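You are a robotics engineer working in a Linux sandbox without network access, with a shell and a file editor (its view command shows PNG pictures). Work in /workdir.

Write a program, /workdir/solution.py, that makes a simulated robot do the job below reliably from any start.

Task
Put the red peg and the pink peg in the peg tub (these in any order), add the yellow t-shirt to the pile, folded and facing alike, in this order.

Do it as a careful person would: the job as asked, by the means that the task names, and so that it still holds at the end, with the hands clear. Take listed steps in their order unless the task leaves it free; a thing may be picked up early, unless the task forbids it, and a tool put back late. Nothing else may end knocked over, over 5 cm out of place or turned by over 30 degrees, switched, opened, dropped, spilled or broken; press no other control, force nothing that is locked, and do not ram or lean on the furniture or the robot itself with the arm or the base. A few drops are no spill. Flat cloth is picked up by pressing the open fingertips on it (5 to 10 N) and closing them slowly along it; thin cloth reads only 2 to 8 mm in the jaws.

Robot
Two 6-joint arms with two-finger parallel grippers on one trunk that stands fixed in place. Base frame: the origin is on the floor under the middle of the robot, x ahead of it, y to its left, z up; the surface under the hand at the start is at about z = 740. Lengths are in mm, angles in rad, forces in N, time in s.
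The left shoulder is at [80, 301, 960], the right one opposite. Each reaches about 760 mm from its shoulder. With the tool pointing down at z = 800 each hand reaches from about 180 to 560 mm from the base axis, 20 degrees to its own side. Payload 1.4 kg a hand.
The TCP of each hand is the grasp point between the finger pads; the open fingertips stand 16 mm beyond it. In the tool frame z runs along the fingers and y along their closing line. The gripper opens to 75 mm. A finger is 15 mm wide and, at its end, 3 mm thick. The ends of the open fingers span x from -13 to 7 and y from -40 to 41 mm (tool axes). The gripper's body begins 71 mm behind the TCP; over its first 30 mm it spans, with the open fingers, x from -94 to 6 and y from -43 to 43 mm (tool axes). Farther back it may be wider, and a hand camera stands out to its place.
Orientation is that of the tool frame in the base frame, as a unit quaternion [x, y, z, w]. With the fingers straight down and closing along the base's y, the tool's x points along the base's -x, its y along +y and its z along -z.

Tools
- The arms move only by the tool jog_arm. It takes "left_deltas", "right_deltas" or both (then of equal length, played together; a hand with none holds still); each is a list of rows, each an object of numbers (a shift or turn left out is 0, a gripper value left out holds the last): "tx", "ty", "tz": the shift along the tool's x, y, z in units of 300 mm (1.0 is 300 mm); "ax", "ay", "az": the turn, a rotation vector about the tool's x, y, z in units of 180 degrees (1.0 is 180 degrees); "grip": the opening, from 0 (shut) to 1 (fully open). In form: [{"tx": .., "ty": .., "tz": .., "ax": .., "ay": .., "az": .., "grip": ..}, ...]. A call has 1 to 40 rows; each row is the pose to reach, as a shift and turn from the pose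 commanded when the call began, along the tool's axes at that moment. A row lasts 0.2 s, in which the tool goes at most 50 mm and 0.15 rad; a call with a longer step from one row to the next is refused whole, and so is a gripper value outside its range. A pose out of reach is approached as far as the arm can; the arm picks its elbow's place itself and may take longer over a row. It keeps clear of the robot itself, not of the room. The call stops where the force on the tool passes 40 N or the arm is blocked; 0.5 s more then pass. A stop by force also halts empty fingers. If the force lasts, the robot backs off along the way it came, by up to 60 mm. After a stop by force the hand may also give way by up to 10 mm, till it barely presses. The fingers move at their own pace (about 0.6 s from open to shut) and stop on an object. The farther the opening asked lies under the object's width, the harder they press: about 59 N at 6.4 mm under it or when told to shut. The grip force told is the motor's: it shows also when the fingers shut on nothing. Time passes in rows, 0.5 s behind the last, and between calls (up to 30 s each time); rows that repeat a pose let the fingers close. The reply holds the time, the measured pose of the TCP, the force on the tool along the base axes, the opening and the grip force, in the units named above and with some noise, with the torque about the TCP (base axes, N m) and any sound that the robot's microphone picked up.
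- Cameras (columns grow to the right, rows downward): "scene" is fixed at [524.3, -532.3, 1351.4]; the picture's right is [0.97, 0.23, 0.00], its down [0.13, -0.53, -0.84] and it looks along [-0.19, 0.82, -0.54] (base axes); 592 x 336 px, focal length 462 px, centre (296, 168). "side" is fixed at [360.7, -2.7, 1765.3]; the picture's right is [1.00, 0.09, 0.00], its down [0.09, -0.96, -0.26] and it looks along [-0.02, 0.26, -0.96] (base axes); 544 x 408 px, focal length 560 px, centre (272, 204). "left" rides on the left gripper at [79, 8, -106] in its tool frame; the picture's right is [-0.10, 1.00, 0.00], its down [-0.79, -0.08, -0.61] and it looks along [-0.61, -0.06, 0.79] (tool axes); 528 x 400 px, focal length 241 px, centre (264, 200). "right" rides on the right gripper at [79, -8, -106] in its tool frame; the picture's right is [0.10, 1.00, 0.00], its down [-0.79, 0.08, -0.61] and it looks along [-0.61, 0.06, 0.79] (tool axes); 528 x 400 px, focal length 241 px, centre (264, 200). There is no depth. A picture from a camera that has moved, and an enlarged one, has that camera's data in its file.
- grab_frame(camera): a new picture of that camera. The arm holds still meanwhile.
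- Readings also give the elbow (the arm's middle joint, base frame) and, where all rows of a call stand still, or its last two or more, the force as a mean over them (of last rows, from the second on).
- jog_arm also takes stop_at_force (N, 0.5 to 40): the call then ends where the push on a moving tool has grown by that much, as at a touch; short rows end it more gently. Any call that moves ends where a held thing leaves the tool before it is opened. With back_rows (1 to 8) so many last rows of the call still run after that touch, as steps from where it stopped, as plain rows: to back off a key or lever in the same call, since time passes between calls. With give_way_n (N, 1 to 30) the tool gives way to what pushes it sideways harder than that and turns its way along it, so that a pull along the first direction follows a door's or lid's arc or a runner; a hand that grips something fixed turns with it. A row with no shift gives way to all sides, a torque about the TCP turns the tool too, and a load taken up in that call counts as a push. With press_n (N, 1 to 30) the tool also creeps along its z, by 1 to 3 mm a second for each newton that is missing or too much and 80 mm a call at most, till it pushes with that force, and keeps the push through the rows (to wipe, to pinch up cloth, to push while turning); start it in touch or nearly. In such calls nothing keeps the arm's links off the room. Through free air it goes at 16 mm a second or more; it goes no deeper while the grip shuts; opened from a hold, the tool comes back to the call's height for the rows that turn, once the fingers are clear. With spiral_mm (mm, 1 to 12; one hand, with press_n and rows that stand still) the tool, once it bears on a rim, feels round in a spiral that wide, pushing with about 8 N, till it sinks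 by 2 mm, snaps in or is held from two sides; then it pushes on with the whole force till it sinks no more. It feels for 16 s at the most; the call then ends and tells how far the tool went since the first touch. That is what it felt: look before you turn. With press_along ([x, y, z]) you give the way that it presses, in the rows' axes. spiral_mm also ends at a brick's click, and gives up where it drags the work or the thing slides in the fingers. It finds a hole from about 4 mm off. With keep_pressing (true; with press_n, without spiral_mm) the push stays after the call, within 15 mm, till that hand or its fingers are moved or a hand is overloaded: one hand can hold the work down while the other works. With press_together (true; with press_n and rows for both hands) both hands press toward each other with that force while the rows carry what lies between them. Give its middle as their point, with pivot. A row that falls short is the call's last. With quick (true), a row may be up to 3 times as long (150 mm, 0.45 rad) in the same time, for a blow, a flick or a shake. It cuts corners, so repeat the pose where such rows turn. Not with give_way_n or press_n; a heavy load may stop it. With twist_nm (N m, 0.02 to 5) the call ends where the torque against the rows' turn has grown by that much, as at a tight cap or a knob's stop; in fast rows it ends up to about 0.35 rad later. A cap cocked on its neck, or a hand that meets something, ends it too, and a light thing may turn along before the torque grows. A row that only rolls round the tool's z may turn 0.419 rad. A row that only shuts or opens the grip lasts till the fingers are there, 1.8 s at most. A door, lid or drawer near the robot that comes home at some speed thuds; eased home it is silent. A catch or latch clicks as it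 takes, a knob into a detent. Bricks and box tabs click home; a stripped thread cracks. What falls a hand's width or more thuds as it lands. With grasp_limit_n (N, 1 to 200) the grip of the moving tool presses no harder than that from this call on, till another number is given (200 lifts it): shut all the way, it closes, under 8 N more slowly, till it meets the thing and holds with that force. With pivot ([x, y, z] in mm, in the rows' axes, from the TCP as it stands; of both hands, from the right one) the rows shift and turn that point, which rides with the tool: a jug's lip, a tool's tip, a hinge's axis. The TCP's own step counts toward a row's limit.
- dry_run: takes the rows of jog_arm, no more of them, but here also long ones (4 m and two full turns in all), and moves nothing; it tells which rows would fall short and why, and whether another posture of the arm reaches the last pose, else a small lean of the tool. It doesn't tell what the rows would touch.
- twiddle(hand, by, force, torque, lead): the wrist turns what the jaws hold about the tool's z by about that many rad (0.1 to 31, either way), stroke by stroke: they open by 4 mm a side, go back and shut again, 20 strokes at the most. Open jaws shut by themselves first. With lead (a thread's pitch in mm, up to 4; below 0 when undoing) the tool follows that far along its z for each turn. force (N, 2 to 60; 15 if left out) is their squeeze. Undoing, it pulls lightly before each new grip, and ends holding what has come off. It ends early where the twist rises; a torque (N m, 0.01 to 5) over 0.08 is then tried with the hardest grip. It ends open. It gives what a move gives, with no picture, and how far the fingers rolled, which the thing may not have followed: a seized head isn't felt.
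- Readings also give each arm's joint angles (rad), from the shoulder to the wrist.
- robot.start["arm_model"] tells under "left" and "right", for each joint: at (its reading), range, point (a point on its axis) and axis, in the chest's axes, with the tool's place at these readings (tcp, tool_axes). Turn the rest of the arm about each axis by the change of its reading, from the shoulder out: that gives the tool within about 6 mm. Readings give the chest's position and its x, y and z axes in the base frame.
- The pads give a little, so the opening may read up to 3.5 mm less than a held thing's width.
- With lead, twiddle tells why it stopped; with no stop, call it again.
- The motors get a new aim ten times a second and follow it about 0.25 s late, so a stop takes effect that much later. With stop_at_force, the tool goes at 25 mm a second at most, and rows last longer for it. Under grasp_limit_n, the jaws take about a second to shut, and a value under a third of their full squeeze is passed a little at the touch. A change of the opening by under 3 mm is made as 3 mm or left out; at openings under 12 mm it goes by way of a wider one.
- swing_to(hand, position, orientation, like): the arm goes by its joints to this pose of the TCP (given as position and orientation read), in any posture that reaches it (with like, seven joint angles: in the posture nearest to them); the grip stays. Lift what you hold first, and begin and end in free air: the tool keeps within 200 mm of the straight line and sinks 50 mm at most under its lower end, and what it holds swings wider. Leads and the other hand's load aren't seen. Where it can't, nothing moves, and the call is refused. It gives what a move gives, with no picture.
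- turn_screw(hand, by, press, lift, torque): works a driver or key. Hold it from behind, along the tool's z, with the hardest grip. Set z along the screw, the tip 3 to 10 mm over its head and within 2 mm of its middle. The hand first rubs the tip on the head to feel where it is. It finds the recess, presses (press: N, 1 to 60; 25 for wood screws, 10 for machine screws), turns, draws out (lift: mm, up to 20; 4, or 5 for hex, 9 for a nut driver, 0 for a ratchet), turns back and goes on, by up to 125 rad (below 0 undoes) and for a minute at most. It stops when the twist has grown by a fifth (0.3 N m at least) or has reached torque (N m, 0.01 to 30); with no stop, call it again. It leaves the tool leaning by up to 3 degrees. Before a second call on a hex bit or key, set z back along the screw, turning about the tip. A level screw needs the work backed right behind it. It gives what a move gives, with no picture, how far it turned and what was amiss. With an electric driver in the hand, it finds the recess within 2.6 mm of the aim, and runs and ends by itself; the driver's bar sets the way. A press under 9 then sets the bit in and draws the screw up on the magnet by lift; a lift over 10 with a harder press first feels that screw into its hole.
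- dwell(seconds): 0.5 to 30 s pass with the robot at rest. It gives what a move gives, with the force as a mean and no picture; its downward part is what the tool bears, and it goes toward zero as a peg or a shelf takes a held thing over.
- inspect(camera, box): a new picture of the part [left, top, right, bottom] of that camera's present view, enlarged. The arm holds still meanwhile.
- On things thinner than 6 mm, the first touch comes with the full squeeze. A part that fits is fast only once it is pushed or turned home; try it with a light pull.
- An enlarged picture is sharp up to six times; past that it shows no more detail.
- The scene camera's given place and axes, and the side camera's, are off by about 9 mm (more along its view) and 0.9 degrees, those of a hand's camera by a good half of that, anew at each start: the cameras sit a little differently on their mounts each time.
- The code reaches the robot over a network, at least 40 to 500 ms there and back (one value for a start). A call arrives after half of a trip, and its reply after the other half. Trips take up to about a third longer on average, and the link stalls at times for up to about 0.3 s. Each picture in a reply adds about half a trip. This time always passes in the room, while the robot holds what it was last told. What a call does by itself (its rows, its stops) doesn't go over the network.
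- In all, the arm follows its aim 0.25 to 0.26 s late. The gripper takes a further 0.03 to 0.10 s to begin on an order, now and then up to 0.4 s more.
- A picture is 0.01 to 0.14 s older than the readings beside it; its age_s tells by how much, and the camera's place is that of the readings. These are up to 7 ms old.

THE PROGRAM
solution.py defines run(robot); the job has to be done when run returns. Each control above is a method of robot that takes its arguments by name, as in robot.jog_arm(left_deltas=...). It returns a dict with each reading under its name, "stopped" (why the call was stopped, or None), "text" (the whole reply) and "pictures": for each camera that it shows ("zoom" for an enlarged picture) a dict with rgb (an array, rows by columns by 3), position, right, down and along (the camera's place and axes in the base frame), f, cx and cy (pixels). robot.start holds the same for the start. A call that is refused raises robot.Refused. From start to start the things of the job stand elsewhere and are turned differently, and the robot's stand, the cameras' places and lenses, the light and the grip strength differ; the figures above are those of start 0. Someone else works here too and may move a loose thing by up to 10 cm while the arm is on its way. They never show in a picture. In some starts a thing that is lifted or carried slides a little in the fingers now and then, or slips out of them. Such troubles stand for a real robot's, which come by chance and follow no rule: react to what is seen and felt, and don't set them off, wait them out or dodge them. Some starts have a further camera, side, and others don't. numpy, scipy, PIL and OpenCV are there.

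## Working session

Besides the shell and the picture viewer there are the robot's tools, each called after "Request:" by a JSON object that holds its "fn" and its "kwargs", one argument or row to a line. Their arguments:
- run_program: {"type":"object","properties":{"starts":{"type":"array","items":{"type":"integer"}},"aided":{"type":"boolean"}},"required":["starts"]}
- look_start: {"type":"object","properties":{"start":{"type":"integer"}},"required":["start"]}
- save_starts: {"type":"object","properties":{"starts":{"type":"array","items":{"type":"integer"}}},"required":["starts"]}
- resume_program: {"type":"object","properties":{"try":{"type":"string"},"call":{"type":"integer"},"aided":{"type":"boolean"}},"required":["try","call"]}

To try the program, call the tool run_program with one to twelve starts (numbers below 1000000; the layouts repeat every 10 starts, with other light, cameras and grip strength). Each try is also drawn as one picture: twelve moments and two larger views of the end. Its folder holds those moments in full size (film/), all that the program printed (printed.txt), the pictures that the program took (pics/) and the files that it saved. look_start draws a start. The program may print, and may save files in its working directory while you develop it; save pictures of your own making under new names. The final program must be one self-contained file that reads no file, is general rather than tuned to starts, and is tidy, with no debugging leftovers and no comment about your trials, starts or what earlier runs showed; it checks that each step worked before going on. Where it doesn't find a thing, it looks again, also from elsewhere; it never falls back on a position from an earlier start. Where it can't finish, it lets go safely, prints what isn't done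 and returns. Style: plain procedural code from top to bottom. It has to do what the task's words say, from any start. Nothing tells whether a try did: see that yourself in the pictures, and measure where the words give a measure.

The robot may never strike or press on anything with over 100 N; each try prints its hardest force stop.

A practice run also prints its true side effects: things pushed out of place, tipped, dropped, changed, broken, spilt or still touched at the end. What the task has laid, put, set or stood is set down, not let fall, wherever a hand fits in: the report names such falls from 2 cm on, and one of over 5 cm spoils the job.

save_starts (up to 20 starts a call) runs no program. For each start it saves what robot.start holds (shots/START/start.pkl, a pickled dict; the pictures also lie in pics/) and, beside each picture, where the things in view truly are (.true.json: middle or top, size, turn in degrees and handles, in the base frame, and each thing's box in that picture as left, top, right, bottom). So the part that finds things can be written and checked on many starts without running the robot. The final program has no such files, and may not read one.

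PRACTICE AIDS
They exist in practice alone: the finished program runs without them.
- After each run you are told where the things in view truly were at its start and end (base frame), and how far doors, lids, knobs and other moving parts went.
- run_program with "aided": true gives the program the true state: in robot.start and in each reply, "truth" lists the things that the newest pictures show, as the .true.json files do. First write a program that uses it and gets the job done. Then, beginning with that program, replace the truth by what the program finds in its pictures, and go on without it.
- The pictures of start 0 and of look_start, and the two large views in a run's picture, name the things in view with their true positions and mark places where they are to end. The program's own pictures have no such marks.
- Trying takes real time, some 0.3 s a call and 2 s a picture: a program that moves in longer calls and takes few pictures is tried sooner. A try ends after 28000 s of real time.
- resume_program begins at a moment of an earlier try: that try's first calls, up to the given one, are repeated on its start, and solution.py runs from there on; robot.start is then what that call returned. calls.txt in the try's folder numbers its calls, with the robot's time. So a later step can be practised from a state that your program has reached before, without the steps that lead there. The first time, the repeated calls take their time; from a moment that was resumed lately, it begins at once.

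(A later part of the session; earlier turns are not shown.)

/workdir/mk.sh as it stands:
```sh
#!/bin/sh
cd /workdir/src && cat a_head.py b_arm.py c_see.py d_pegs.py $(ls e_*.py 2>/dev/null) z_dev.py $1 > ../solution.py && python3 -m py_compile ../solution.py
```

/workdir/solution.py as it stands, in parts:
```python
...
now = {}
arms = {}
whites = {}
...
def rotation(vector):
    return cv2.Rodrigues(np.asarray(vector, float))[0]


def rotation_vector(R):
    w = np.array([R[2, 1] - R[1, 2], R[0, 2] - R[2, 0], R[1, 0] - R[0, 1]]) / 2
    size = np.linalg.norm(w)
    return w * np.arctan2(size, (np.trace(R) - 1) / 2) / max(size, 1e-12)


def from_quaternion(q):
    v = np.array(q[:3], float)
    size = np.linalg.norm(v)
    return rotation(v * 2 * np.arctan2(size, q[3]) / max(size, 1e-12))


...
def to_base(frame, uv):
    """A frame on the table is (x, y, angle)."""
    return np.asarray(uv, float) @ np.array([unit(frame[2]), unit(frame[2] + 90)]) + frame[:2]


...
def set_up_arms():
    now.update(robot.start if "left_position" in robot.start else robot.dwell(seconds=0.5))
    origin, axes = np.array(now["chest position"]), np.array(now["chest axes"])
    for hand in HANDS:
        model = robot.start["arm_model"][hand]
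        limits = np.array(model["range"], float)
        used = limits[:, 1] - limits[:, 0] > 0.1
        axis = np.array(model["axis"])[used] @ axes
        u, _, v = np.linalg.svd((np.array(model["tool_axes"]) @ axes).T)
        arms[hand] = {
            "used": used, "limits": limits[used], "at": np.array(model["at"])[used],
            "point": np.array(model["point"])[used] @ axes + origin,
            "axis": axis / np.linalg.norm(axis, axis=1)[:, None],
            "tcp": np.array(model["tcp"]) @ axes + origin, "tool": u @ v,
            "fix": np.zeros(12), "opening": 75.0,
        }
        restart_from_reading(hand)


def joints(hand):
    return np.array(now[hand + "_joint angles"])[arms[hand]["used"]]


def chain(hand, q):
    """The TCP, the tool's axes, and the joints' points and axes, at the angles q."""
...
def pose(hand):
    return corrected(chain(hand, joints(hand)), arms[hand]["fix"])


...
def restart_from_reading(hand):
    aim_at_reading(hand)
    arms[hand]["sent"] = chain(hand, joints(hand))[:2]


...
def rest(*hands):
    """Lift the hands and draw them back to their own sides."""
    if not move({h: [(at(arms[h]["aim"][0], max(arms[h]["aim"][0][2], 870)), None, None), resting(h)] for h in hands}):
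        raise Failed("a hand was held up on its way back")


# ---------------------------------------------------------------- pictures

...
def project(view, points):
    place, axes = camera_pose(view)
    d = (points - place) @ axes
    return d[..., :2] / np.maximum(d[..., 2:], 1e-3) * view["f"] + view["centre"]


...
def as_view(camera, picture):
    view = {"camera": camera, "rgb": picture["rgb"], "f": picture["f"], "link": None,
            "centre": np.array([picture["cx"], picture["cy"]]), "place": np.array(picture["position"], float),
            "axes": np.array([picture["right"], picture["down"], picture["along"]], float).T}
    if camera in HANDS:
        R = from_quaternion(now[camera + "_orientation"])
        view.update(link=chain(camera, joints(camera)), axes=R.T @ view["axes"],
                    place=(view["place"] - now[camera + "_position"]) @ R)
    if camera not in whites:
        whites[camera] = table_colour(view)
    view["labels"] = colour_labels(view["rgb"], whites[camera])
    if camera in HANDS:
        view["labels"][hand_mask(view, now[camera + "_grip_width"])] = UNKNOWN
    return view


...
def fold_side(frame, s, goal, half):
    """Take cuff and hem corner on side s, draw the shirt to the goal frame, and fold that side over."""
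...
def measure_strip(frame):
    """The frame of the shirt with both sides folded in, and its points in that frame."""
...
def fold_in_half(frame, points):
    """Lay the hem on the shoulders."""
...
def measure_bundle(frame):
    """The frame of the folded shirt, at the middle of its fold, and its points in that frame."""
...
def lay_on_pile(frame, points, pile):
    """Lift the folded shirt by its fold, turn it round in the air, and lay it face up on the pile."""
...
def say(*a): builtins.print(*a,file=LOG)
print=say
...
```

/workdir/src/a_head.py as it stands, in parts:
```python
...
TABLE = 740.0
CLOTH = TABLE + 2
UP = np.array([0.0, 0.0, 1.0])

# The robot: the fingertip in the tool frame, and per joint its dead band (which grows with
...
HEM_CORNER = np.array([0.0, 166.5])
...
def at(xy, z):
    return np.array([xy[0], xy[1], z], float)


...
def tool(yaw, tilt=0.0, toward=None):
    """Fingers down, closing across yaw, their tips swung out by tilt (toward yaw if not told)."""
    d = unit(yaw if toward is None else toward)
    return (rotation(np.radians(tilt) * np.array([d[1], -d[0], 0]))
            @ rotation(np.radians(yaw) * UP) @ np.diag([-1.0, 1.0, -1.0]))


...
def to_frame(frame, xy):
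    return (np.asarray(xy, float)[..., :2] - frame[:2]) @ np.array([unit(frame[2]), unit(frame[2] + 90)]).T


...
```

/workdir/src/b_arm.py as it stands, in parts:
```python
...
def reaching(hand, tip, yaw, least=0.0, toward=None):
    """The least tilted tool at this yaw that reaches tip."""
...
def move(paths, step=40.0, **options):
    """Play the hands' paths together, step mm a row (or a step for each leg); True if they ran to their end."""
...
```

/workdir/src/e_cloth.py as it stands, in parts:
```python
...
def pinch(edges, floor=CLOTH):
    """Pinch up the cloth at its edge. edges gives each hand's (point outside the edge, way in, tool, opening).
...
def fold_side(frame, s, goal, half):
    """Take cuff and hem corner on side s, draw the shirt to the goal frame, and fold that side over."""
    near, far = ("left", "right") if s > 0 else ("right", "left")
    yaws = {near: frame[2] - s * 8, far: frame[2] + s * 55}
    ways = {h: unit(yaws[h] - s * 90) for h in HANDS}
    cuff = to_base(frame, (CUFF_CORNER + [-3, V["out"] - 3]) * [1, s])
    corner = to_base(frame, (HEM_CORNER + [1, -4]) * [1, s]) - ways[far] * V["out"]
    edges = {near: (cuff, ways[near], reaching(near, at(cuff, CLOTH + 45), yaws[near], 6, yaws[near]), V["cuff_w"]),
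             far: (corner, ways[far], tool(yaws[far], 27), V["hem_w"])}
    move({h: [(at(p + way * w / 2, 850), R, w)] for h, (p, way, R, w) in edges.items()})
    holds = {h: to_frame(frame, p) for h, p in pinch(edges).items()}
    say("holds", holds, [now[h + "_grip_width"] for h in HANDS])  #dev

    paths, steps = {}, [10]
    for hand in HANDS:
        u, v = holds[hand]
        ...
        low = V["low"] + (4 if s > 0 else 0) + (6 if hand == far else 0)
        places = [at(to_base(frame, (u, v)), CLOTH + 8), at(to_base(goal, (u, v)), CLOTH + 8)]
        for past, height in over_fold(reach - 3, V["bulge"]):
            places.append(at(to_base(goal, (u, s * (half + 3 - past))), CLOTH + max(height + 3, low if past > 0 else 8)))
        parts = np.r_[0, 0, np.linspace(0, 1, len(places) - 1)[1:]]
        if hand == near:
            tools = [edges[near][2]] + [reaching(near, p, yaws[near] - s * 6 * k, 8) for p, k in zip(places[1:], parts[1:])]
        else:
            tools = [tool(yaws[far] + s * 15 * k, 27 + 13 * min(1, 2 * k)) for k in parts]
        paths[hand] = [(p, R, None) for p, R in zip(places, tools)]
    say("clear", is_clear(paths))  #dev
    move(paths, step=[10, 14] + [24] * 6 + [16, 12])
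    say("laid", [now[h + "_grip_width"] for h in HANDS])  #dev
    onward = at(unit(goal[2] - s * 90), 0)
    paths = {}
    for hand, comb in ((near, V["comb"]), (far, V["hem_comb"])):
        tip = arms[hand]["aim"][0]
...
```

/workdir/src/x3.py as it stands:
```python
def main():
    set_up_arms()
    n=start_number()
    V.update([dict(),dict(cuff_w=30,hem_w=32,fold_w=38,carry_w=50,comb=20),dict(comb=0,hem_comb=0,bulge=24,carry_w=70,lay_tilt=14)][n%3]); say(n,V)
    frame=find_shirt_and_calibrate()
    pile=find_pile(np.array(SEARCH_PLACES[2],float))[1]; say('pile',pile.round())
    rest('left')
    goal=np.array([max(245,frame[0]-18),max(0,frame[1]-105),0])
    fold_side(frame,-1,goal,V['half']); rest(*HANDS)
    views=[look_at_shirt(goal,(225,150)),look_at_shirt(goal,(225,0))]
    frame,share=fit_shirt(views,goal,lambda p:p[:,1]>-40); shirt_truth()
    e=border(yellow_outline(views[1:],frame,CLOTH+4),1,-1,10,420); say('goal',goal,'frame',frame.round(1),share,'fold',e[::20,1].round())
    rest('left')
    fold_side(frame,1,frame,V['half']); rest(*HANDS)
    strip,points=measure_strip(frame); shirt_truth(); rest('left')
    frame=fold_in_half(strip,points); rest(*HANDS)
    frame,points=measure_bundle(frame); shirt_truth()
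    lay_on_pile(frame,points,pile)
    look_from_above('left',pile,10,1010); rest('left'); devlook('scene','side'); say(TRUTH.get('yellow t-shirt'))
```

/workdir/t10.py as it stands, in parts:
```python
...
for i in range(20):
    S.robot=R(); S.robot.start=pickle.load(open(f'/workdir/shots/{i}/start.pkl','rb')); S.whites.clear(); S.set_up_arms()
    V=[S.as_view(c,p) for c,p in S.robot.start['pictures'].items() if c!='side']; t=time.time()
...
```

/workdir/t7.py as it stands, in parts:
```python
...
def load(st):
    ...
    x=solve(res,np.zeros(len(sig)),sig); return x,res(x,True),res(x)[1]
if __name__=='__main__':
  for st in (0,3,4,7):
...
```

```bash
cd /workdir && cat > mock.py <<'EOF'
import pickle,sys,os,numpy as np,cv2,time
os.makedirs('/tmp/w',exist_ok=True); os.chdir('/tmp/w'); sys.path.insert(0,'/workdir')
import solution as S
from scipy.spatial.transform import Rotation as Rot
class Mock:
    def __init__(s,i):
        s.start=pickle.load(open(f'/workdir/shots/{i}/start.pkl','rb')); s.t=0; s.shapes=[]; s.minx=999; s.held=3
    def init(s):
        s.q={h:S.joints(h) for h in S.HANDS}; s.c={h:S.chain(h,s.q[h])[:2] for h in S.HANDS}; s.g={h:75 for h in S.HANDS}
    def reply(s):
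        r=dict(time=round(s.t,1),stopped=None,text='')
        for h in S.HANDS:
            q=np.zeros(7); q[S.arms[h]['used']]=S.arms[h]['q'] if 0 else s.q[h]; p,R=S.chain(h,s.q[h])[:2]
            r.update({h+'_joint angles':q,h+'_position':p,h+'_orientation':Rot.from_matrix(R).as_quat(),h+'_force':[0,0,0],h+'_grip_width':max(s.g[h],s.held)})
        return r
    def jog_arm(s,**k):
        n=0
        for h in S.HANDS:
            rows=k.get(h+'_deltas')
            if not rows: continue
            assert len(rows)<=40; n=len(rows); p0,R0=s.c[h]; lp,lR=p0,R0
            for r in rows:
                p=p0+R0@np.array([r['tx'],r['ty'],r['tz']])*300; R=R0@S.rotation(np.array([r['ax'],r['ay'],r['az']])*np.pi)
                assert np.linalg.norm(p-lp)<=50 and np.linalg.norm(S.rotation_vector(R@lR.T))<=.15; assert 0<=r['grip']<=1
                lp,lR=p,R; s.g[h]=r['grip']*75
                cam=p+R@S.CAMERA
                if cam[2]<900 and cam[0]<186: S.say('   !! camera',h,cam.round(),p.round())
            s.c[h]=(p,R); s.last[h]=True
        s.t+=n*.2+.5; return s.reply()
    def dwell(s,seconds): s.t+=seconds; return s.reply()
    def dry_run(s,**k): return dict(text='ok')
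    def grab_frame(s,camera):
        p=s.start['pictures'][camera]
        if camera not in S.HANDS: return dict(pictures={camera:p})
        R0=S.from_quaternion(s.start[camera+'_orientation']); t,R=S.chain(camera,s.q[camera])[:2]; T=R@R0.T
        o=dict(p,position=t+T@(np.array(p['position'])-s.start[camera+'_position']),**{k:T@p[k] for k in('right','down','along')})
        v=dict(link=None,place=o['position'],axes=np.array([o['right'],o['down'],o['along']]).T,f=p['f'],centre=np.array([p['cx'],p['cy']]))
        im=np.full(p['rgb'].shape,160,'u1')
        for poly,z,col in s.shapes: cv2.fillPoly(im,[np.clip(S.project(v,np.c_[poly,np.full(len(poly),z)]),-5000,5000).round().astype('i4')],col)
        o['rgb']=im; return dict(pictures={camera:o})
def setup(i):
    m=S.robot=Mock(i); S.whites.clear(); S.now.clear(); S.set_up_arms(); m.init(); m.last={}
    S.SAG=S.SAG*0; S.whites.update(left=np.ones(3),right=np.ones(3))
    for h in S.HANDS: S.restart_from_reading(h)
    tr=S.trace
    def trace(paths):
        for h in paths: m.q[h]=S.arms[h]['q']
        S.now.update(m.reply())
        s=f"  {sys._getframe(2).f_code.co_name}:{sys._getframe(2).f_lineno} t={S.now['time']}"
        for h in paths: p,R=S.pose(h); s+=f" |{h[0]} {p.round().astype(int)} tilt {np.degrees(np.arccos(-R[2,2])):.0f} q3 {m.q[h][2]:.2f}"
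        S.say(s)
    S.trace=trace
    return m
Y=(220,190,40)
def box(a,b,c,d): return np.array([(a,c),(b,c),(b,d),(a,d)],float)
if __name__=='__main__':
  S.say=lambda *a: print(*a)
  for x0,yc,pile in ((259,150,(397,542,14)),(200,50,(351,433,-11)),(245,100,(403,548,0))):
    m=setup(0); S.rest(*S.HANDS); frame=np.array([x0,yc,0.]); goal=np.array([max(245,frame[0]-18),max(0,frame[1]-105),0])
    try:
        S.fold_side(frame,-1,goal,94); S.rest(*S.HANDS); S.fold_side(goal,1,goal,94); S.rest(*S.HANDS)
        m.shapes=[(S.to_base(goal,box(0,449,-92,92)),746,Y)]
        strip,points=S.measure_strip(goal); S.rest('left')
        m.shapes=[(S.to_base(goal,box(150,335,-92,92)),746,Y)]
        f=S.fold_in_half(strip,points); S.rest(*S.HANDS)
        m.shapes=[(S.to_base(f,box(0,235,-92,92)),746,Y)]
        f,points=S.measure_bundle(f); S.lay_on_pile(f,points,np.array(pile+(220,185),float))
    except S.Failed:
        import traceback; traceback.print_exc()
EOF
python3 mock.py 2>&1 | cut -c1-150 | head -120
```

```text
Traceback (most recent call last):
  File "/workdir/mock.py", line 61, in <module>
    S.fold_side(frame,-1,goal,94); S.rest(*S.HANDS); S.fold_side(goal,1,goal,94); S.rest(*S.HANDS)
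    ~~~~~~~~~~~^^^^^^^^^^^^^^^^^^
  File "/workdir/solution.py", line 869, in fold_side
    move({h: [(at(p + way * w / 2, 850), R, w)] for h, (p, way, R, w) in edges.items()})
    ~~~~^^^^^^^^^^^^^^^^^^^^^^^^^^^^^^^^^^^^^^^^^^^^^^^^^^^^^^^^^^^^^^^^^^^^^^^^^^^^^^^^
  File "/workdir/solution.py", line 276, in move
    rows = plan(paths, step)
  File "/workdir/solution.py", line 244, in plan
    raise Failed(f"the {hand} hand cannot reach {np.round(aim[0])}")
solution.Failed: the right hand cannot reach [594. -95. 850.]
Traceback (most recent call last):
  File "/workdir/mock.py", line 61, in <module>
    S.fold_side(frame,-1,goal,94); S.rest(*S.HANDS); S.fold_side(goal,1,goal,94); S.rest(*S.HANDS)
    ~~~~~~~~~~~^^^^^^^^^^^^^^^^^^
  File "/workdir/solution.py", line 869, in fold_side
    move({h: [(at(p + way * w / 2, 850), R, w)] for h, (p, way, R, w) in edges.items()})
    ~~~~^^^^^^^^^^^^^^^^^^^^^^^^^^^^^^^^^^^^^^^^^^^^^^^^^^^^^^^^^^^^^^^^^^^^^^^^^^^^^^^^
  File "/workdir/solution.py", line 276, in move
    rows = plan(paths, step)
  File "/workdir/solution.py", line 244, in plan
    raise Failed(f"the {hand} hand cannot reach {np.round(aim[0])}")
solution.Failed: the right hand cannot reach [ 580. -145.  850.]
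  rest:335 t=2.5 |l [270 360 930] tilt 0 q3 1.97 |r [ 270 -360  930] tilt 0 q3 1.97
  rest:335 t=2.5 |l [270 360 930] tilt 0 q3 1.97 |r [ 270 -360  930] tilt 0 q3 1.97
  fold_side:869 t=5.4 |r [ 535 -195  850] tilt 6 q3 0.52 |l [ 213 -104  850] tilt 27 q3 1.79
   !! camera left [143.  -2. 882.] [211. -98. 822.]
   !! camera left [143.  -1. 866.] [210. -98. 806.]
   !! camera left [143.  -0. 851.] [210. -97. 791.]
   !! camera left [143.  -0. 841.] [210. -97. 781.]
   !! camera left [143.   0. 832.] [210. -96. 771.]
   !! camera left [143.   1. 822.] [210. -96. 762.]
  press_down:791 t=7.1 |r [ 535 -195  758] tilt 6 q3 0.85 |l [ 213 -104  758] tilt 27 q3 1.92
   !! camera left [143.   1. 817.] [210. -96. 756.]
   !! camera left [143.   1. 811.] [210. -96. 751.]
   !! camera left [142.   1. 806.] [210. -96. 746.]
   !! camera left [138.  14. 797.] [203. -79. 730.]
  press_down:793 t=8.4 |r [ 535 -195  741] tilt 6 q3 0.87 |l [ 213 -104  741] tilt 27 q3 1.93
   !! camera left [146.  14. 806.] [212. -81. 741.]
   !! camera left [151.  13. 813.] [216. -84. 751.]
   !! camera left [155.  15. 815.] [221. -82. 753.]
   !! camera left [159.  18. 815.] [225. -79. 753.]
   !! camera left [159.  18. 815.] [225. -79. 753.]
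  pinch:811 t=9.9 |r [ 533 -177  741] tilt 6 q3 0.85 |l [230 -92 741] tilt 27 q3 1.96
holds {'right': array([ 332.98953182, -227.35039765]), 'left': array([  29.66980229, -142.42351246])} [3, 3]
clear True
   !! camera left [162.  12. 826.] [228. -86. 766.]
   !! camera left [164.   7. 837.] [230. -92. 780.]
   !! camera left [172.  -1. 822.] [238. -98. 760.]
   !! camera left [181. -11. 821.] [ 247. -107.  759.]
  fold_side:888 t=16.4 |l [275 -52 762] tilt 40 q3 2.29 |r [578  33 756] tilt 32 q3 0.72
laid [3, 3]
  fold_side:899 t=18.9 |r [563   3 840] tilt 28 q3 0.65 |l [275  43 840] tilt 40 q3 2.48
  rest:335 t=22.4 |l [270 360 930] tilt 0 q3 1.97 |r [ 270 -360  930] tilt 0 q3 1.97
  fold_side:869 t=25.7 |l [580 245 850] tilt 14 q3 0.51 |r [258 154 850] tilt 27 q3 1.43
  press_down:791 t=27.4 |l [580 245 758] tilt 14 q3 0.85 |r [258 154 758] tilt 27 q3 1.57
   !! camera right [181.  36. 791.] [246. 128. 722.]
  press_down:793 t=28.7 |l [580 245 741] tilt 14 q3 0.87 |r [258 154 741] tilt 27 q3 1.58
  pinch:811 t=30.2 |l [578 227 741] tilt 14 q3 0.88 |r [275 142 741] tilt 27 q3 1.60
holds {'left': array([332.98954927, 227.3503758 ]), 'right': array([ 29.66986063, 142.42380266])} [3, 3]
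clear True
  fold_side:888 t=35.9 |l [578 -33 760] tilt 32 q3 0.72 |r [275  52 766] tilt 40 q3 2.28
laid [3, 3]
  fold_side:899 t=38.4 |l [563  -3 840] tilt 28 q3 0.66 |r [275 -43 840] tilt 40 q3 2.48
  rest:335 t=41.9 |l [270 360 930] tilt 0 q3 1.97 |r [ 270 -360  930] tilt 0 q3 1.97
  go:324 t=45.2 |l [ 413   81 1000] tilt 15 q3 1.14
  view001_left
strip [245.5  -0.7  -0.1] edges [92. 92. 92. 92. 92. 90. 92. 92. 92. 90. 90.] [-94. -92. -94. -92. -94. -92. -94. -94. -94. -92. -94.]
  rest:335 t=49.4 |l [270 360 930] tilt 0 q3 1.97
  fold_in_half:922 t=53.1 |l [262  68 850] tilt 30 q3 2.30 |r [261 -69 850] tilt 30 q3 2.31
  press_down:791 t=54.6 |l [262  68 759] tilt 30 q3 2.46 |r [261 -70 759] tilt 30 q3 2.47
  press_down:793 t=55.9 |l [262  68 742] tilt 30 q3 2.47 |r [261 -69 742] tilt 30 q3 2.48
  pinch:811 t=57.4 |l [284  68 742] tilt 30 q3 2.40 |r [283 -70 742] tilt 30 q3 2.40
holds {'left': array([38.88498714, 68.24574626]), 'right': array([ 38.10519133, -68.73765108])} [3, 3]
  fold_in_half:928 t=60.1 |l [284  67 952] tilt 30 q3 1.93 |r [284 -69 952] tilt 30 q3 1.93
  view002_left
  view003_right
length 449.04239551850065 neck 337.5 held 38.495089238532
clear True
  fold_in_half:942 t=65.2 |l [516  67 768] tilt 36 q3 1.76 |r [516 -70 768] tilt 36 q3 1.77
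laid [3, 3]
  fold_in_half:951 t=67.9 |l [495 141 844] tilt 36 q3 1.93 |r [ 495 -144  844] tilt 36 q3 1.94
  rest:335 t=71.2 |l [270 360 930] tilt 0 q3 1.97 |r [ 270 -360  930] tilt 0 q3 1.97
  go:324 t=74.7 |l [ 418   71 1000] tilt 12 q3 0.94
  view004_left
bundle [350.5  -0.   -0.1] length 233.0 edges [92. 92. 92. 92. 92. 92. 92.] [-90. -90. -90. -90. -90. -92. -90.]
  go:324 t=76.7 |l [372   0 850] tilt 0 q3 1.08
  press_down:791 t=78.2 |l [372   0 761] tilt 0 q3 1.25
  press_down:793 t=79.5 |l [373   0 744] tilt 0 q3 1.26
  pinch:811 t=81.0 |l [402   0 744] tilt 0 q3 1.09
hanging 179.93915456428007 3
  lay_on_pile:982 t=84.1 |l [452   0 997] tilt 20 q3 0.64
  lay_on_pile:993 t=89.8 |l [480 408 997] tilt 28 q3 1.42
  lay_on_pile:999 t=94.5 |l [288 445 804] tilt 28 q3 2.43
  lay_on_pile:1003 t=96.8 |l [244 454 872] tilt 10 q3 2.19
  rest:335 t=2.5 |l [270 360 930] tilt 0 q3 1.97 |r [ 270 -360  930] tilt 0 q3 1.97
```

```bash
cd /workdir && python3 - <<'EOF'
p='src/e_cloth.py'; s=open(p).read()
s=s.replace('''    yaws = {near: frame[2] - s * 8, far: frame[2] + s * 55}
''','''    room = to_base(frame, HEM_CORNER * [1, s])[0] + 10 - STAND
    swing = max(55, np.degrees(np.arccos(np.clip(room / 127, 0, 1))))
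    yaws = {near: frame[2] - s * 8, far: frame[2] + s * swing}
''')
s=s.replace("(HEM_CORNER + [1, -4]) * [1, s])","(HEM_CORNER + [1, 7 - swing / 5]) * [1, s])")
s=s.replace("reaching(near, at(cuff, CLOTH + 45), yaws[near], 6, yaws[near])","reaching(near, at(cuff, CLOTH + 70), yaws[near], 6, yaws[near])")
s=s.replace('''    move({h: [(at(p + way * w / 2, 850), R, w)] for h, (p, way, R, w) in edges.items()})
    holds = {h: to_frame(frame, p) for h, p in pinch(edges).items()}''','''    move({h: [(at(p + way * w / 2, CLOTH + 85), R, w)] for h, (p, way, R, w) in edges.items()})
    holds = {h: to_frame(frame, p) for h, p in pinch(edges).items()}''')
s=s.replace("tools = [tool(yaws[far] + s * 15 * k, 27 + 13 * min(1, 2 * k)) for k in parts]","tools = [tool(yaws[far] + s * (72 - swing) * k, 27 + 13 * min(1, 2 * k)) for k in parts]")
open(p,'w').write(s)
p='src/a_head.py'; s=open(p).read()
s=s.replace('''CLOTH = TABLE + 2
''','''CLOTH = TABLE + 2
STAND = 195.0
''')
open(p,'w').write(s)
EOF
./mk.sh x3.py; python3 mock.py 2>&1 | cut -c1-150 | grep -v "^  [a-z_]*:[0-9]\|view0"
```

```text
holds {'right': array([ 332.9896089 , -227.35037707]), 'left': array([  29.66928048, -142.42333469])} [3, 3]
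clear True
laid [3, 3]
holds {'left': array([332.98945897, 227.35036601]), 'right': array([ 31.8473295 , 144.60227789])} [3, 3]
clear True
laid [3, 3]
strip [245.5  43.8  -0. ] edges [92. 92. 92. 92. 92. 92. 92. 92. 92. 92. 92.] [-94. -94. -94. -94. -94. -94. -94. -94. -94. -94. -94.]
holds {'left': array([37.9708884 , 68.75522967]), 'right': array([ 38.03047565, -68.74978009])} [3, 3]
length 449.01549979024395 neck 336.5 held 38.00068202199168
clear True
laid [3, 3]
bundle [349.5  44.2   0. ] length 232.0 edges [92. 92. 92. 92. 92. 92. 92.] [-92. -90. -92. -90. -90. -92. -90.]
hanging 179.04897603460756 3
holds {'right': array([ 332.98953182, -227.35039765]), 'left': array([  35.75453261, -152.72143813])} [3, 3]
clear True
laid [3, 3]
holds {'left': array([332.98954927, 227.3503758 ]), 'right': array([ 31.84722433, 144.60211068])} [3, 3]
clear True
laid [3, 3]
strip [245.5  -0.7  -0.1] edges [92. 92. 92. 92. 92. 90. 92. 92. 92. 90. 90.] [-94. -92. -94. -92. -94. -92. -94. -94. -94. -92. -94.]
holds {'left': array([38.88498714, 68.24574626]), 'right': array([ 38.10519133, -68.73765108])} [3, 3]
length 449.04239551850065 neck 337.5 held 38.495089238532344
clear True
laid [3, 3]
bundle [350.5  -0.   -0.1] length 233.0 edges [92. 92. 92. 92. 92. 92. 92.] [-90. -90. -90. -90. -90. -92. -90.]
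hanging 179.93915456427996 3
holds {'right': array([ 332.98958465, -227.35038688]), 'left': array([  31.84691328, -144.60177005])} [3, 3]
clear True
laid [3, 3]
holds {'left': array([332.98954927, 227.3503758 ]), 'right': array([ 31.84722433, 144.60211068])} [3, 3]
clear True
laid [3, 3]
strip [245.5  -0.7  -0.1] edges [92. 92. 92. 92. 92. 90. 92. 92. 92. 90. 90.] [-94. -92. -94. -92. -94. -92. -94. -94. -94. -92. -94.]
holds {'left': array([38.88498714, 68.24574626]), 'right': array([ 38.10519133, -68.73765108])} [3, 3]
length 449.04239551850065 neck 337.5 held 38.495089238532096
clear True
laid [3, 3]
bundle [350.5  -0.   -0.1] length 233.0 edges [92. 92. 92. 92. 92. 92. 92.] [-90. -90. -90. -90. -90. -92. -90.]
hanging 179.93915456427985 3
```

Request:
{"fn": "run_program", "kwargs": {
  "starts": [30,31,32,33,34,35,36,37,38],
  "aided": true
}}

```text
start 30: the program ran to its end; ended at 222 s after 105 calls; force stops 0; side effects: none; picture: runs/015_start30/film.png
truly, at the start (base frame, mm): red peg middle [286.0, 262.0, 748.0], turned -32.0 degrees; peg tub middle [622.0, 402.0, 757.0], turned -75.0 degrees; pink peg middle [454.0, 266.0, 748.0], turned -16.0 degrees; yellow t-shirt middle [491.0, 50.0, 742.0], its own corners (two of the hem, then the upper outer ends) [[259.0, -117.0, 742.0], [260.0, 216.0, 742.0], [606.0, 302.0, 743.0], [606.0, -203.0, 743.0]], the middle of its top edge [694.0, 50.0, 742.0], 100% lying open; folded blue t-shirt middle [376.0, 452.0, 771.0], turned -88.0 degrees; folded white t-shirt middle [374.0, 456.0, 750.0], turned -91.0 degrees; side panel middle [285.0, -345.0, 768.0], turned -90.0 degrees; side panel middle [337.0, -345.0, 768.0], turned -90.0 degrees; green roof middle [425.0, -341.0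, 750.0], turned -90.0 degrees
truly, at the end (base frame, mm): red peg middle [286.0, 262.0, 748.0], turned -32.0 degrees; peg tub middle [622.0, 402.0, 757.0], turned -75.0 degrees; pink peg middle [454.0, 266.0, 748.0], turned -16.0 degrees; yellow t-shirt middle [397.0, 461.0, 797.0], its own corners (two of the hem, then the upper outer ends) [[409.0, 544.0, 793.0], [435.0, 404.0, 783.0], [551.0, 431.0, 742.0], [432.0, 433.0, 787.0]], the middle of its top edge [460.0, 459.0, 788.0], 28% lying open; side panel middle [285.0, -345.0, 768.0], turned -90.0 degrees; side panel middle [337.0, -345.0, 768.0], turned -90.0 degrees; folded blue t-shirt middle [376.0, 452.0, 771.0], turned -88.0 degrees; folded white t-shirt middle [374.0, 456.0, 750.0], turned -91.0 degrees; long bench middle [295.0, -500.0, 749.0], turned -90.0 degrees; green roof middle [425.0, -341.0, 750.0], turned -90.0 degrees; long bench middle [295.0, -615.0, 749.0], turned -90.0 degrees; floor board middle [548.0, -445.0, 779.0], turned -90.0 degrees; driver seat middle [295.0, -710.0, 757.0], turned -90.0 degrees; windscreen frame middle [295.0, -765.0, 768.0], turned -90.0 degrees

start 31: the program ran to its end; ended at 200 s after 114 calls; force stops 0; side effects: none; picture: runs/015_start31/film.png
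truly, at the start (base frame, mm): red peg middle [249.0, 363.0, 748.0], turned 19.0 degrees; peg tub middle [612.0, 552.0, 757.0], turned 76.0 degrees; pink peg middle [386.0, 326.0, 748.0], turned 36.0 degrees; yellow t-shirt middle [441.0, 100.0, 742.0], its own corners (two of the hem, then the upper outer ends) [[210.0, -67.0, 742.0], [210.0, 266.0, 742.0], [556.0, 352.0, 743.0], [556.0, -152.0, 743.0]], the middle of its top edge [644.0, 100.0, 742.0], 100% lying open; folded blue t-shirt middle [377.0, 548.0, 771.0], turned -101.0 degrees; folded white t-shirt middle [376.0, 548.0, 750.0], turned -104.0 degrees; side panel middle [287.0, -295.0, 768.0], turned -90.0 degrees; side panel middle [235.0, -295.0, 768.0], turned -90.0 degrees; green roof middle [375.0, -291.0, 750.0], turned -90.0 degrees
truly, at the end (base frame, mm): red peg middle [249.0, 363.0, 748.0], turned 19.0 degrees; peg tub middle [612.0, 552.0, 757.0], turned 76.0 degrees; pink peg middle [386.0, 326.0, 748.0], turned 36.0 degrees; yellow t-shirt middle [431.0, 525.0, 788.0], its own corners (two of the hem, then the upper outer ends) [[462.0, 572.0, 790.0], [466.0, 461.0, 762.0], [528.0, 393.0, 741.0], [505.0, 607.0, 746.0]], the middle of its top edge [519.0, 527.0, 754.0], 33% lying open; side panel middle [287.0, -295.0, 768.0], turned -90.0 degrees; side panel middle [235.0, -295.0, 768.0], turned -90.0 degrees; long bench middle [245.0, -450.0, 749.0], turned -90.0 degrees; green roof middle [375.0, -291.0, 750.0], turned -90.0 degrees; folded blue t-shirt middle [377.0, 549.0, 771.0], turned -101.0 degrees; folded white t-shirt middle [376.0, 548.0, 750.0], turned -104.0 degrees; long bench middle [245.0, -565.0, 749.0], turned -90.0 degrees; floor board middle [498.0, -395.0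, 779.0], turned -90.0 degrees; driver seat middle [245.0, -660.0, 757.0], turned -90.0 degrees; leaflet middle [644.0, -560.0, 873.0], turned -90.0 degrees

start 32: the program ran to its end; ended at 183 s after 105 calls; force stops 1, the hardest at 100 N; side effects: none; picture: runs/015_start32/film.png
truly, at the start (base frame, mm): red peg middle [305.0, 283.0, 748.0], turned 0.0 degrees; peg tub middle [717.0, 515.0, 757.0], turned -89.0 degrees; pink peg middle [313.0, 244.0, 748.0], turned -3.0 degrees; yellow t-shirt middle [491.0, 50.0, 742.0], its own corners (two of the hem, then the upper outer ends) [[259.0, -117.0, 742.0], [260.0, 216.0, 742.0], [606.0, 302.0, 743.0], [606.0, -203.0, 743.0]], the middle of its top edge [694.0, 50.0, 742.0], 100% lying open; folded blue t-shirt middle [401.0, 462.0, 771.0], turned -86.0 degrees; folded white t-shirt middle [402.0, 468.0, 750.0], turned -89.0 degrees; side panel middle [285.0, -345.0, 768.0], turned -90.0 degrees; side panel middle [337.0, -345.0, 768.0], turned -90.0 degrees; green roof middle [425.0, -341.0, 750.0], turned -90.0 degrees
truly, at the end (base frame, mm): red peg middle [305.0, 283.0, 748.0], turned 0.0 degrees; peg tub middle [717.0, 515.0, 757.0], turned -89.0 degrees; pink peg middle [313.0, 244.0, 748.0], turned -3.0 degrees; yellow t-shirt middle [423.0, 465.0, 800.0], its own corners (two of the hem, then the upper outer ends) [[416.0, 546.0, 783.0], [452.0, 408.0, 783.0], [558.0, 409.0, 742.0], [460.0, 471.0, 800.0]], the middle of its top edge [514.0, 454.0, 799.0], 25% lying open; side panel middle [285.0, -345.0, 768.0], turned -90.0 degrees; side panel middle [337.0, -345.0, 768.0], turned -90.0 degrees; folded blue t-shirt middle [401.0, 462.0, 771.0], turned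 -86.0 degrees; folded white t-shirt middle [402.0, 468.0, 750.0], turned -89.0 degrees; long bench middle [295.0, -500.0, 749.0], turned -90.0 degrees; green roof middle [425.0, -341.0, 750.0], turned -90.0 degrees; long bench middle [295.0, -615.0, 749.0], turned -90.0 degrees; floor board middle [548.0, -445.0, 779.0], turned -90.0 degrees; driver seat middle [295.0, -710.0, 757.0], turned -90.0 degrees

start 33: the program ran to its end; ended at 189 s after 104 calls; force stops 0; side effects: none; picture: runs/015_start33/film.png
truly, at the start (base frame, mm): red peg middle [311.0, 307.0, 748.0], turned 2.0 degrees; peg tub middle [645.0, 447.0, 757.0], turned 120.0 degrees; pink peg middle [416.0, 334.0, 748.0], turned -7.0 degrees; yellow t-shirt middle [491.0, 100.0, 742.0], its own corners (two of the hem, then the upper outer ends) [[259.0, -67.0, 742.0], [260.0, 266.0, 742.0], [606.0, 352.0, 743.0], [606.0, -153.0, 743.0]], the middle of its top edge [694.0, 100.0, 742.0], 100% lying open; folded blue t-shirt middle [384.0, 492.0, 771.0], turned -82.0 degrees; folded white t-shirt middle [384.0, 500.0, 750.0], turned -84.0 degrees; side panel middle [285.0, -295.0, 768.0], turned -90.0 degrees; side panel middle [337.0, -295.0, 768.0], turned -90.0 degrees; green roof middle [425.0, -291.0, 750.0], turned -90.0 degrees
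truly, at the end (base frame, mm): red peg middle [311.0, 307.0, 748.0], turned 2.0 degrees; peg tub middle [645.0, 447.0, 757.0], turned 120.0 degrees; pink peg middle [416.0, 334.0, 748.0], turned -7.0 degrees; yellow t-shirt middle [397.0, 492.0, 798.0], its own corners (two of the hem, then the upper outer ends) [[394.0, 559.0, 792.0], [474.0, 407.0, 772.0], [542.0, 472.0, 753.0], [432.0, 474.0, 789.0]], the middle of its top edge [446.0, 517.0, 783.0], 29% lying open; side panel middle [285.0, -295.0, 768.0], turned -90.0 degrees; side panel middle [337.0, -295.0, 768.0], turned -90.0 degrees; long bench middle [295.0, -450.0, 749.0], turned -90.0 degrees; folded blue t-shirt middle [384.0, 492.0, 771.0], turned -82.0 degrees; folded white t-shirt middle [384.0, 500.0, 750.0], turned -84.0 degrees; green roof middle [425.0, -291.0, 750.0], turned -90.0 degrees; long bench middle [295.0, -565.0, 749.0], turned -90.0 degrees; floor board middle [548.0, -395.0, 779.0], turned -90.0 degrees; driver seat middle [295.0, -660.0, 757.0], turned -90.0 degrees; windscreen frame middle [295.0, -715.0, 768.0], turned -90.0 degrees

start 34: the program ran to its end; ended at 190 s after 107 calls; force stops 0; side effects: none; picture: runs/015_start34/film.png
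truly, at the start (base frame, mm): red peg middle [295.0, 330.0, 748.0], turned 8.0 degrees; peg tub middle [663.0, 443.0, 757.0], turned 142.0 degrees; pink peg middle [411.0, 286.0, 748.0], turned -7.0 degrees; yellow t-shirt middle [491.0, 100.0, 742.0], its own corners (two of the hem, then the upper outer ends) [[259.0, -67.0, 742.0], [260.0, 266.0, 742.0], [606.0, 352.0, 743.0], [606.0, -153.0, 743.0]], the middle of its top edge [694.0, 100.0, 742.0], 100% lying open; folded blue t-shirt middle [403.0, 480.0, 771.0], turned -81.0 degrees; folded white t-shirt middle [403.0, 489.0, 750.0], turned -84.0 degrees; side panel middle [285.0, -295.0, 768.0], turned -90.0 degrees; side panel middle [337.0, -295.0, 768.0], turned -90.0 degrees; green roof middle [425.0, -291.0, 750.0], turned -90.0 degrees
truly, at the end (base frame, mm): red peg middle [295.0, 330.0, 748.0], turned 8.0 degrees; peg tub middle [663.0, 443.0, 757.0], turned 142.0 degrees; pink peg middle [411.0, 286.0, 748.0], turned -7.0 degrees; yellow t-shirt middle [421.0, 490.0, 799.0], its own corners (two of the hem, then the upper outer ends) [[418.0, 541.0, 783.0], [450.0, 452.0, 783.0], [572.0, 434.0, 741.0], [442.0, 500.0, 782.0]], the middle of its top edge [519.0, 488.0, 778.0], 27% lying open; side panel middle [285.0, -295.0, 768.0], turned -90.0 degrees; side panel middle [337.0, -295.0, 768.0], turned -90.0 degrees; long bench middle [295.0, -450.0, 749.0], turned -90.0 degrees; folded blue t-shirt middle [403.0, 480.0, 771.0], turned -81.0 degrees; folded white t-shirt middle [403.0, 489.0, 750.0], turned -84.0 degrees; green roof middle [425.0, -291.0, 750.0], turned -90.0 degrees; long bench middle [295.0, -565.0, 749.0], turned -90.0 degrees; driver seat middle [295.0, -660.0, 757.0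], turned -90.0 degrees; floor board middle [548.0, -395.0, 779.0], turned -90.0 degrees; windscreen frame middle [295.0, -715.0, 768.0], turned -90.0 degrees

start 35: the program ran to its end; ended at 197 s after 116 calls; force stops 0; side effects: none; picture: runs/015_start35/film.png
truly, at the start (base frame, mm): red peg middle [303.0, 308.0, 748.0], turned 7.0 degrees; peg tub middle [664.0, 557.0, 757.0], turned -90.0 degrees; pink peg middle [409.0, 339.0, 748.0], turned 17.0 degrees; yellow t-shirt middle [491.0, 100.0, 742.0], its own corners (two of the hem, then the upper outer ends) [[259.0, -67.0, 742.0], [260.0, 266.0, 742.0], [606.0, 352.0, 743.0], [606.0, -153.0, 743.0]], the middle of its top edge [694.0, 100.0, 742.0], 100% lying open; folded blue t-shirt middle [373.0, 487.0, 771.0], turned -89.0 degrees; folded white t-shirt middle [371.0, 490.0, 750.0], turned -91.0 degrees; side panel middle [285.0, -295.0, 768.0], turned -90.0 degrees; side panel middle [337.0, -295.0, 768.0], turned -90.0 degrees; green roof middle [425.0, -291.0, 750.0], turned -90.0 degrees
truly, at the end (base frame, mm): red peg middle [303.0, 308.0, 748.0], turned 7.0 degrees; peg tub middle [664.0, 557.0, 757.0], turned -90.0 degrees; pink peg middle [409.0, 339.0, 748.0], turned 17.0 degrees; yellow t-shirt middle [431.0, 462.0, 792.0], its own corners (two of the hem, then the upper outer ends) [[462.0, 548.0, 796.0], [460.0, 356.0, 746.0], [550.0, 397.0, 743.0], [476.0, 422.0, 787.0]], the middle of its top edge [483.0, 439.0, 745.0], 23% lying open; side panel middle [285.0, -295.0, 768.0], turned -90.0 degrees; side panel middle [337.0, -295.0, 768.0], turned -90.0 degrees; long bench middle [295.0, -450.0, 749.0], turned -90.0 degrees; folded blue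 t-shirt middle [373.0, 487.0, 771.0], turned -89.0 degrees; folded white t-shirt middle [371.0, 490.0, 750.0], turned -91.0 degrees; green roof middle [425.0, -291.0, 750.0], turned -90.0 degrees; long bench middle [295.0, -565.0, 749.0], turned -90.0 degrees; floor board middle [548.0, -395.0, 779.0], turned -90.0 degrees; driver seat middle [295.0, -660.0, 757.0], turned -90.0 degrees; windscreen frame middle [295.0, -715.0, 768.0], turned -90.0 degrees

start 36: the program ran to its end; ended at 80 s after 47 calls; force stops 0; side effects: none; picture: runs/015_start36/film.png
truly, at the start (base frame, mm): red peg middle [276.0, 341.0, 748.0], turned -11.0 degrees; peg tub middle [609.0, 493.0, 757.0], turned -164.0 degrees; pink peg middle [375.0, 341.0, 748.0], turned 0.0 degrees; yellow t-shirt middle [441.0, 150.0, 742.0], its own corners (two of the hem, then the upper outer ends) [[210.0, -17.0, 742.0], [210.0, 316.0, 742.0], [556.0, 402.0, 743.0], [556.0, -103.0, 743.0]], the middle of its top edge [644.0, 150.0, 742.0], 100% lying open; folded blue t-shirt middle [351.0, 541.0, 771.0], turned -90.0 degrees; folded white t-shirt middle [349.0, 543.0, 750.0], turned -93.0 degrees; side panel middle [287.0, -245.0, 768.0], turned -90.0 degrees; side panel middle [235.0, -245.0, 768.0], turned -90.0 degrees; green roof middle [375.0, -241.0, 750.0], turned -90.0 degrees
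truly, at the end (base frame, mm): red peg middle [276.0, 341.0, 748.0], turned -11.0 degrees; peg tub middle [609.0, 493.0, 757.0], turned -164.0 degrees; pink peg middle [375.0, 341.0, 748.0], turned 0.0 degrees; yellow t-shirt middle [476.0, 93.0, 745.0], its own corners (two of the hem, then the upper outer ends) [[329.0, -134.0, 742.0], [219.0, 178.0, 742.0], [542.0, 335.0, 742.0], [578.0, 113.0, 765.0]], the middle of its top edge [658.0, 136.0, 744.0], 83% lying open; green roof middle [375.0, -241.0, 750.0], turned -90.0 degrees; side panel middle [287.0, -245.0, 768.0], turned -90.0 degrees; side panel middle [235.0, -245.0, 768.0], turned -90.0 degrees; folded blue t-shirt middle [351.0, 541.0, 771.0], turned -90.0 degrees

start 37: the program ran to its end; ended at 192 s after 104 calls; force stops 0; side effects: none; picture: runs/015_start37/film.png
truly, at the start (base frame, mm): red peg middle [326.0, 288.0, 748.0], turned -3.0 degrees; peg tub middle [620.0, 589.0, 757.0], turned 71.0 degrees; pink peg middle [446.0, 307.0, 748.0], turned 21.0 degrees; yellow t-shirt middle [491.0, 100.0, 742.0], its own corners (two of the hem, then the upper outer ends) [[259.0, -67.0, 742.0], [260.0, 266.0, 742.0], [606.0, 352.0, 743.0], [606.0, -153.0, 743.0]], the middle of its top edge [694.0, 100.0, 742.0], 100% lying open; folded blue t-shirt middle [386.0, 492.0, 771.0], turned -81.0 degrees; folded white t-shirt middle [385.0, 501.0, 750.0], turned -83.0 degrees; side panel middle [285.0, -295.0, 768.0], turned -90.0 degrees; side panel middle [337.0, -295.0, 768.0], turned -90.0 degrees; green roof middle [425.0, -291.0, 750.0], turned -90.0 degrees
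truly, at the end (base frame, mm): red peg middle [326.0, 288.0, 748.0], turned -3.0 degrees; peg tub middle [620.0, 589.0, 757.0], turned 71.0 degrees; pink peg middle [446.0, 307.0, 748.0], turned 21.0 degrees; yellow t-shirt middle [406.0, 506.0, 799.0], its own corners (two of the hem, then the upper outer ends) [[398.0, 574.0, 790.0], [474.0, 460.0, 791.0], [544.0, 507.0, 741.0], [449.0, 491.0, 789.0]], the middle of its top edge [455.0, 514.0, 783.0], 29% lying open; side panel middle [285.0, -295.0, 768.0], turned -90.0 degrees; side panel middle [337.0, -295.0, 768.0], turned -90.0 degrees; long bench middle [295.0, -450.0, 749.0], turned -90.0 degrees; folded blue t-shirt middle [386.0, 492.0, 771.0], turned -81.0 degrees; green roof middle [425.0, -291.0, 750.0], turned -90.0 degrees; folded white t-shirt middle [385.0, 501.0, 750.0], turned -83.0 degrees; long bench middle [295.0, -565.0, 749.0], turned -90.0 degrees; floor board middle [548.0, -395.0, 779.0], turned -90.0 degrees; driver seat middle [295.0, -660.0, 757.0], turned -90.0 degrees

start 38: the program ran to its end; ended at 191 s after 105 calls; force stops 0; side effects: none; picture: runs/015_start38/film.png
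truly, at the start (base frame, mm): red peg middle [283.0, 376.0, 748.0], turned -16.0 degrees; peg tub middle [704.0, 443.0, 757.0], turned -6.0 degrees; pink peg middle [418.0, 365.0, 748.0], turned 5.0 degrees; yellow t-shirt middle [491.0, 150.0, 742.0], its own corners (two of the hem, then the upper outer ends) [[260.0, -17.0, 742.0], [260.0, 316.0, 742.0], [606.0, 402.0, 743.0], [606.0, -103.0, 743.0]], the middle of its top edge [694.0, 150.0, 742.0], 100% lying open; folded blue t-shirt middle [397.0, 542.0, 771.0], turned -76.0 degrees; folded white t-shirt middle [396.0, 551.0, 750.0], turned -78.0 degrees; side panel middle [285.0, -245.0, 768.0], turned -90.0 degrees; side panel middle [337.0, -245.0, 768.0], turned -90.0 degrees; green roof middle [425.0, -241.0, 750.0], turned -90.0 degrees
truly, at the end (base frame, mm): red peg middle [283.0, 376.0, 748.0], turned -16.0 degrees; peg tub middle [704.0, 443.0, 757.0], turned -6.0 degrees; pink peg middle [418.0, 365.0, 748.0], turned 5.0 degrees; yellow t-shirt middle [400.0, 542.0, 801.0], its own corners (two of the hem, then the upper outer ends) [[400.0, 626.0, 783.0], [463.0, 518.0, 802.0], [440.0, 589.0, 782.0], [465.0, 532.0, 811.0]], the middle of its top edge [503.0, 578.0, 786.0], 24% lying open; long bench middle [295.0, -400.0, 749.0], turned -90.0 degrees; side panel middle [285.0, -245.0, 768.0], turned -90.0 degrees; side panel middle [337.0, -245.0, 768.0], turned -90.0 degrees; long bench middle [295.0, -515.0, 749.0], turned -90.0 degrees; green roof middle [425.0, -241.0, 750.0], turned -90.0 degrees; folded blue t-shirt middle [397.0, 542.0, 771.0], turned -76.0 degrees; folded white t-shirt middle [396.0, 551.0, 750.0], turned -78.0 degrees; driver seat middle [295.0, -610.0, 757.0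], turned -90.0 degrees; floor board middle [548.0, -345.0, 779.0], turned -90.0 degrees; windscreen frame middle [295.0, -665.0, 768.0], turned -90.0 degrees; leaflet middle [693.0, -510.0, 873.0], turned -90.0 degrees
```

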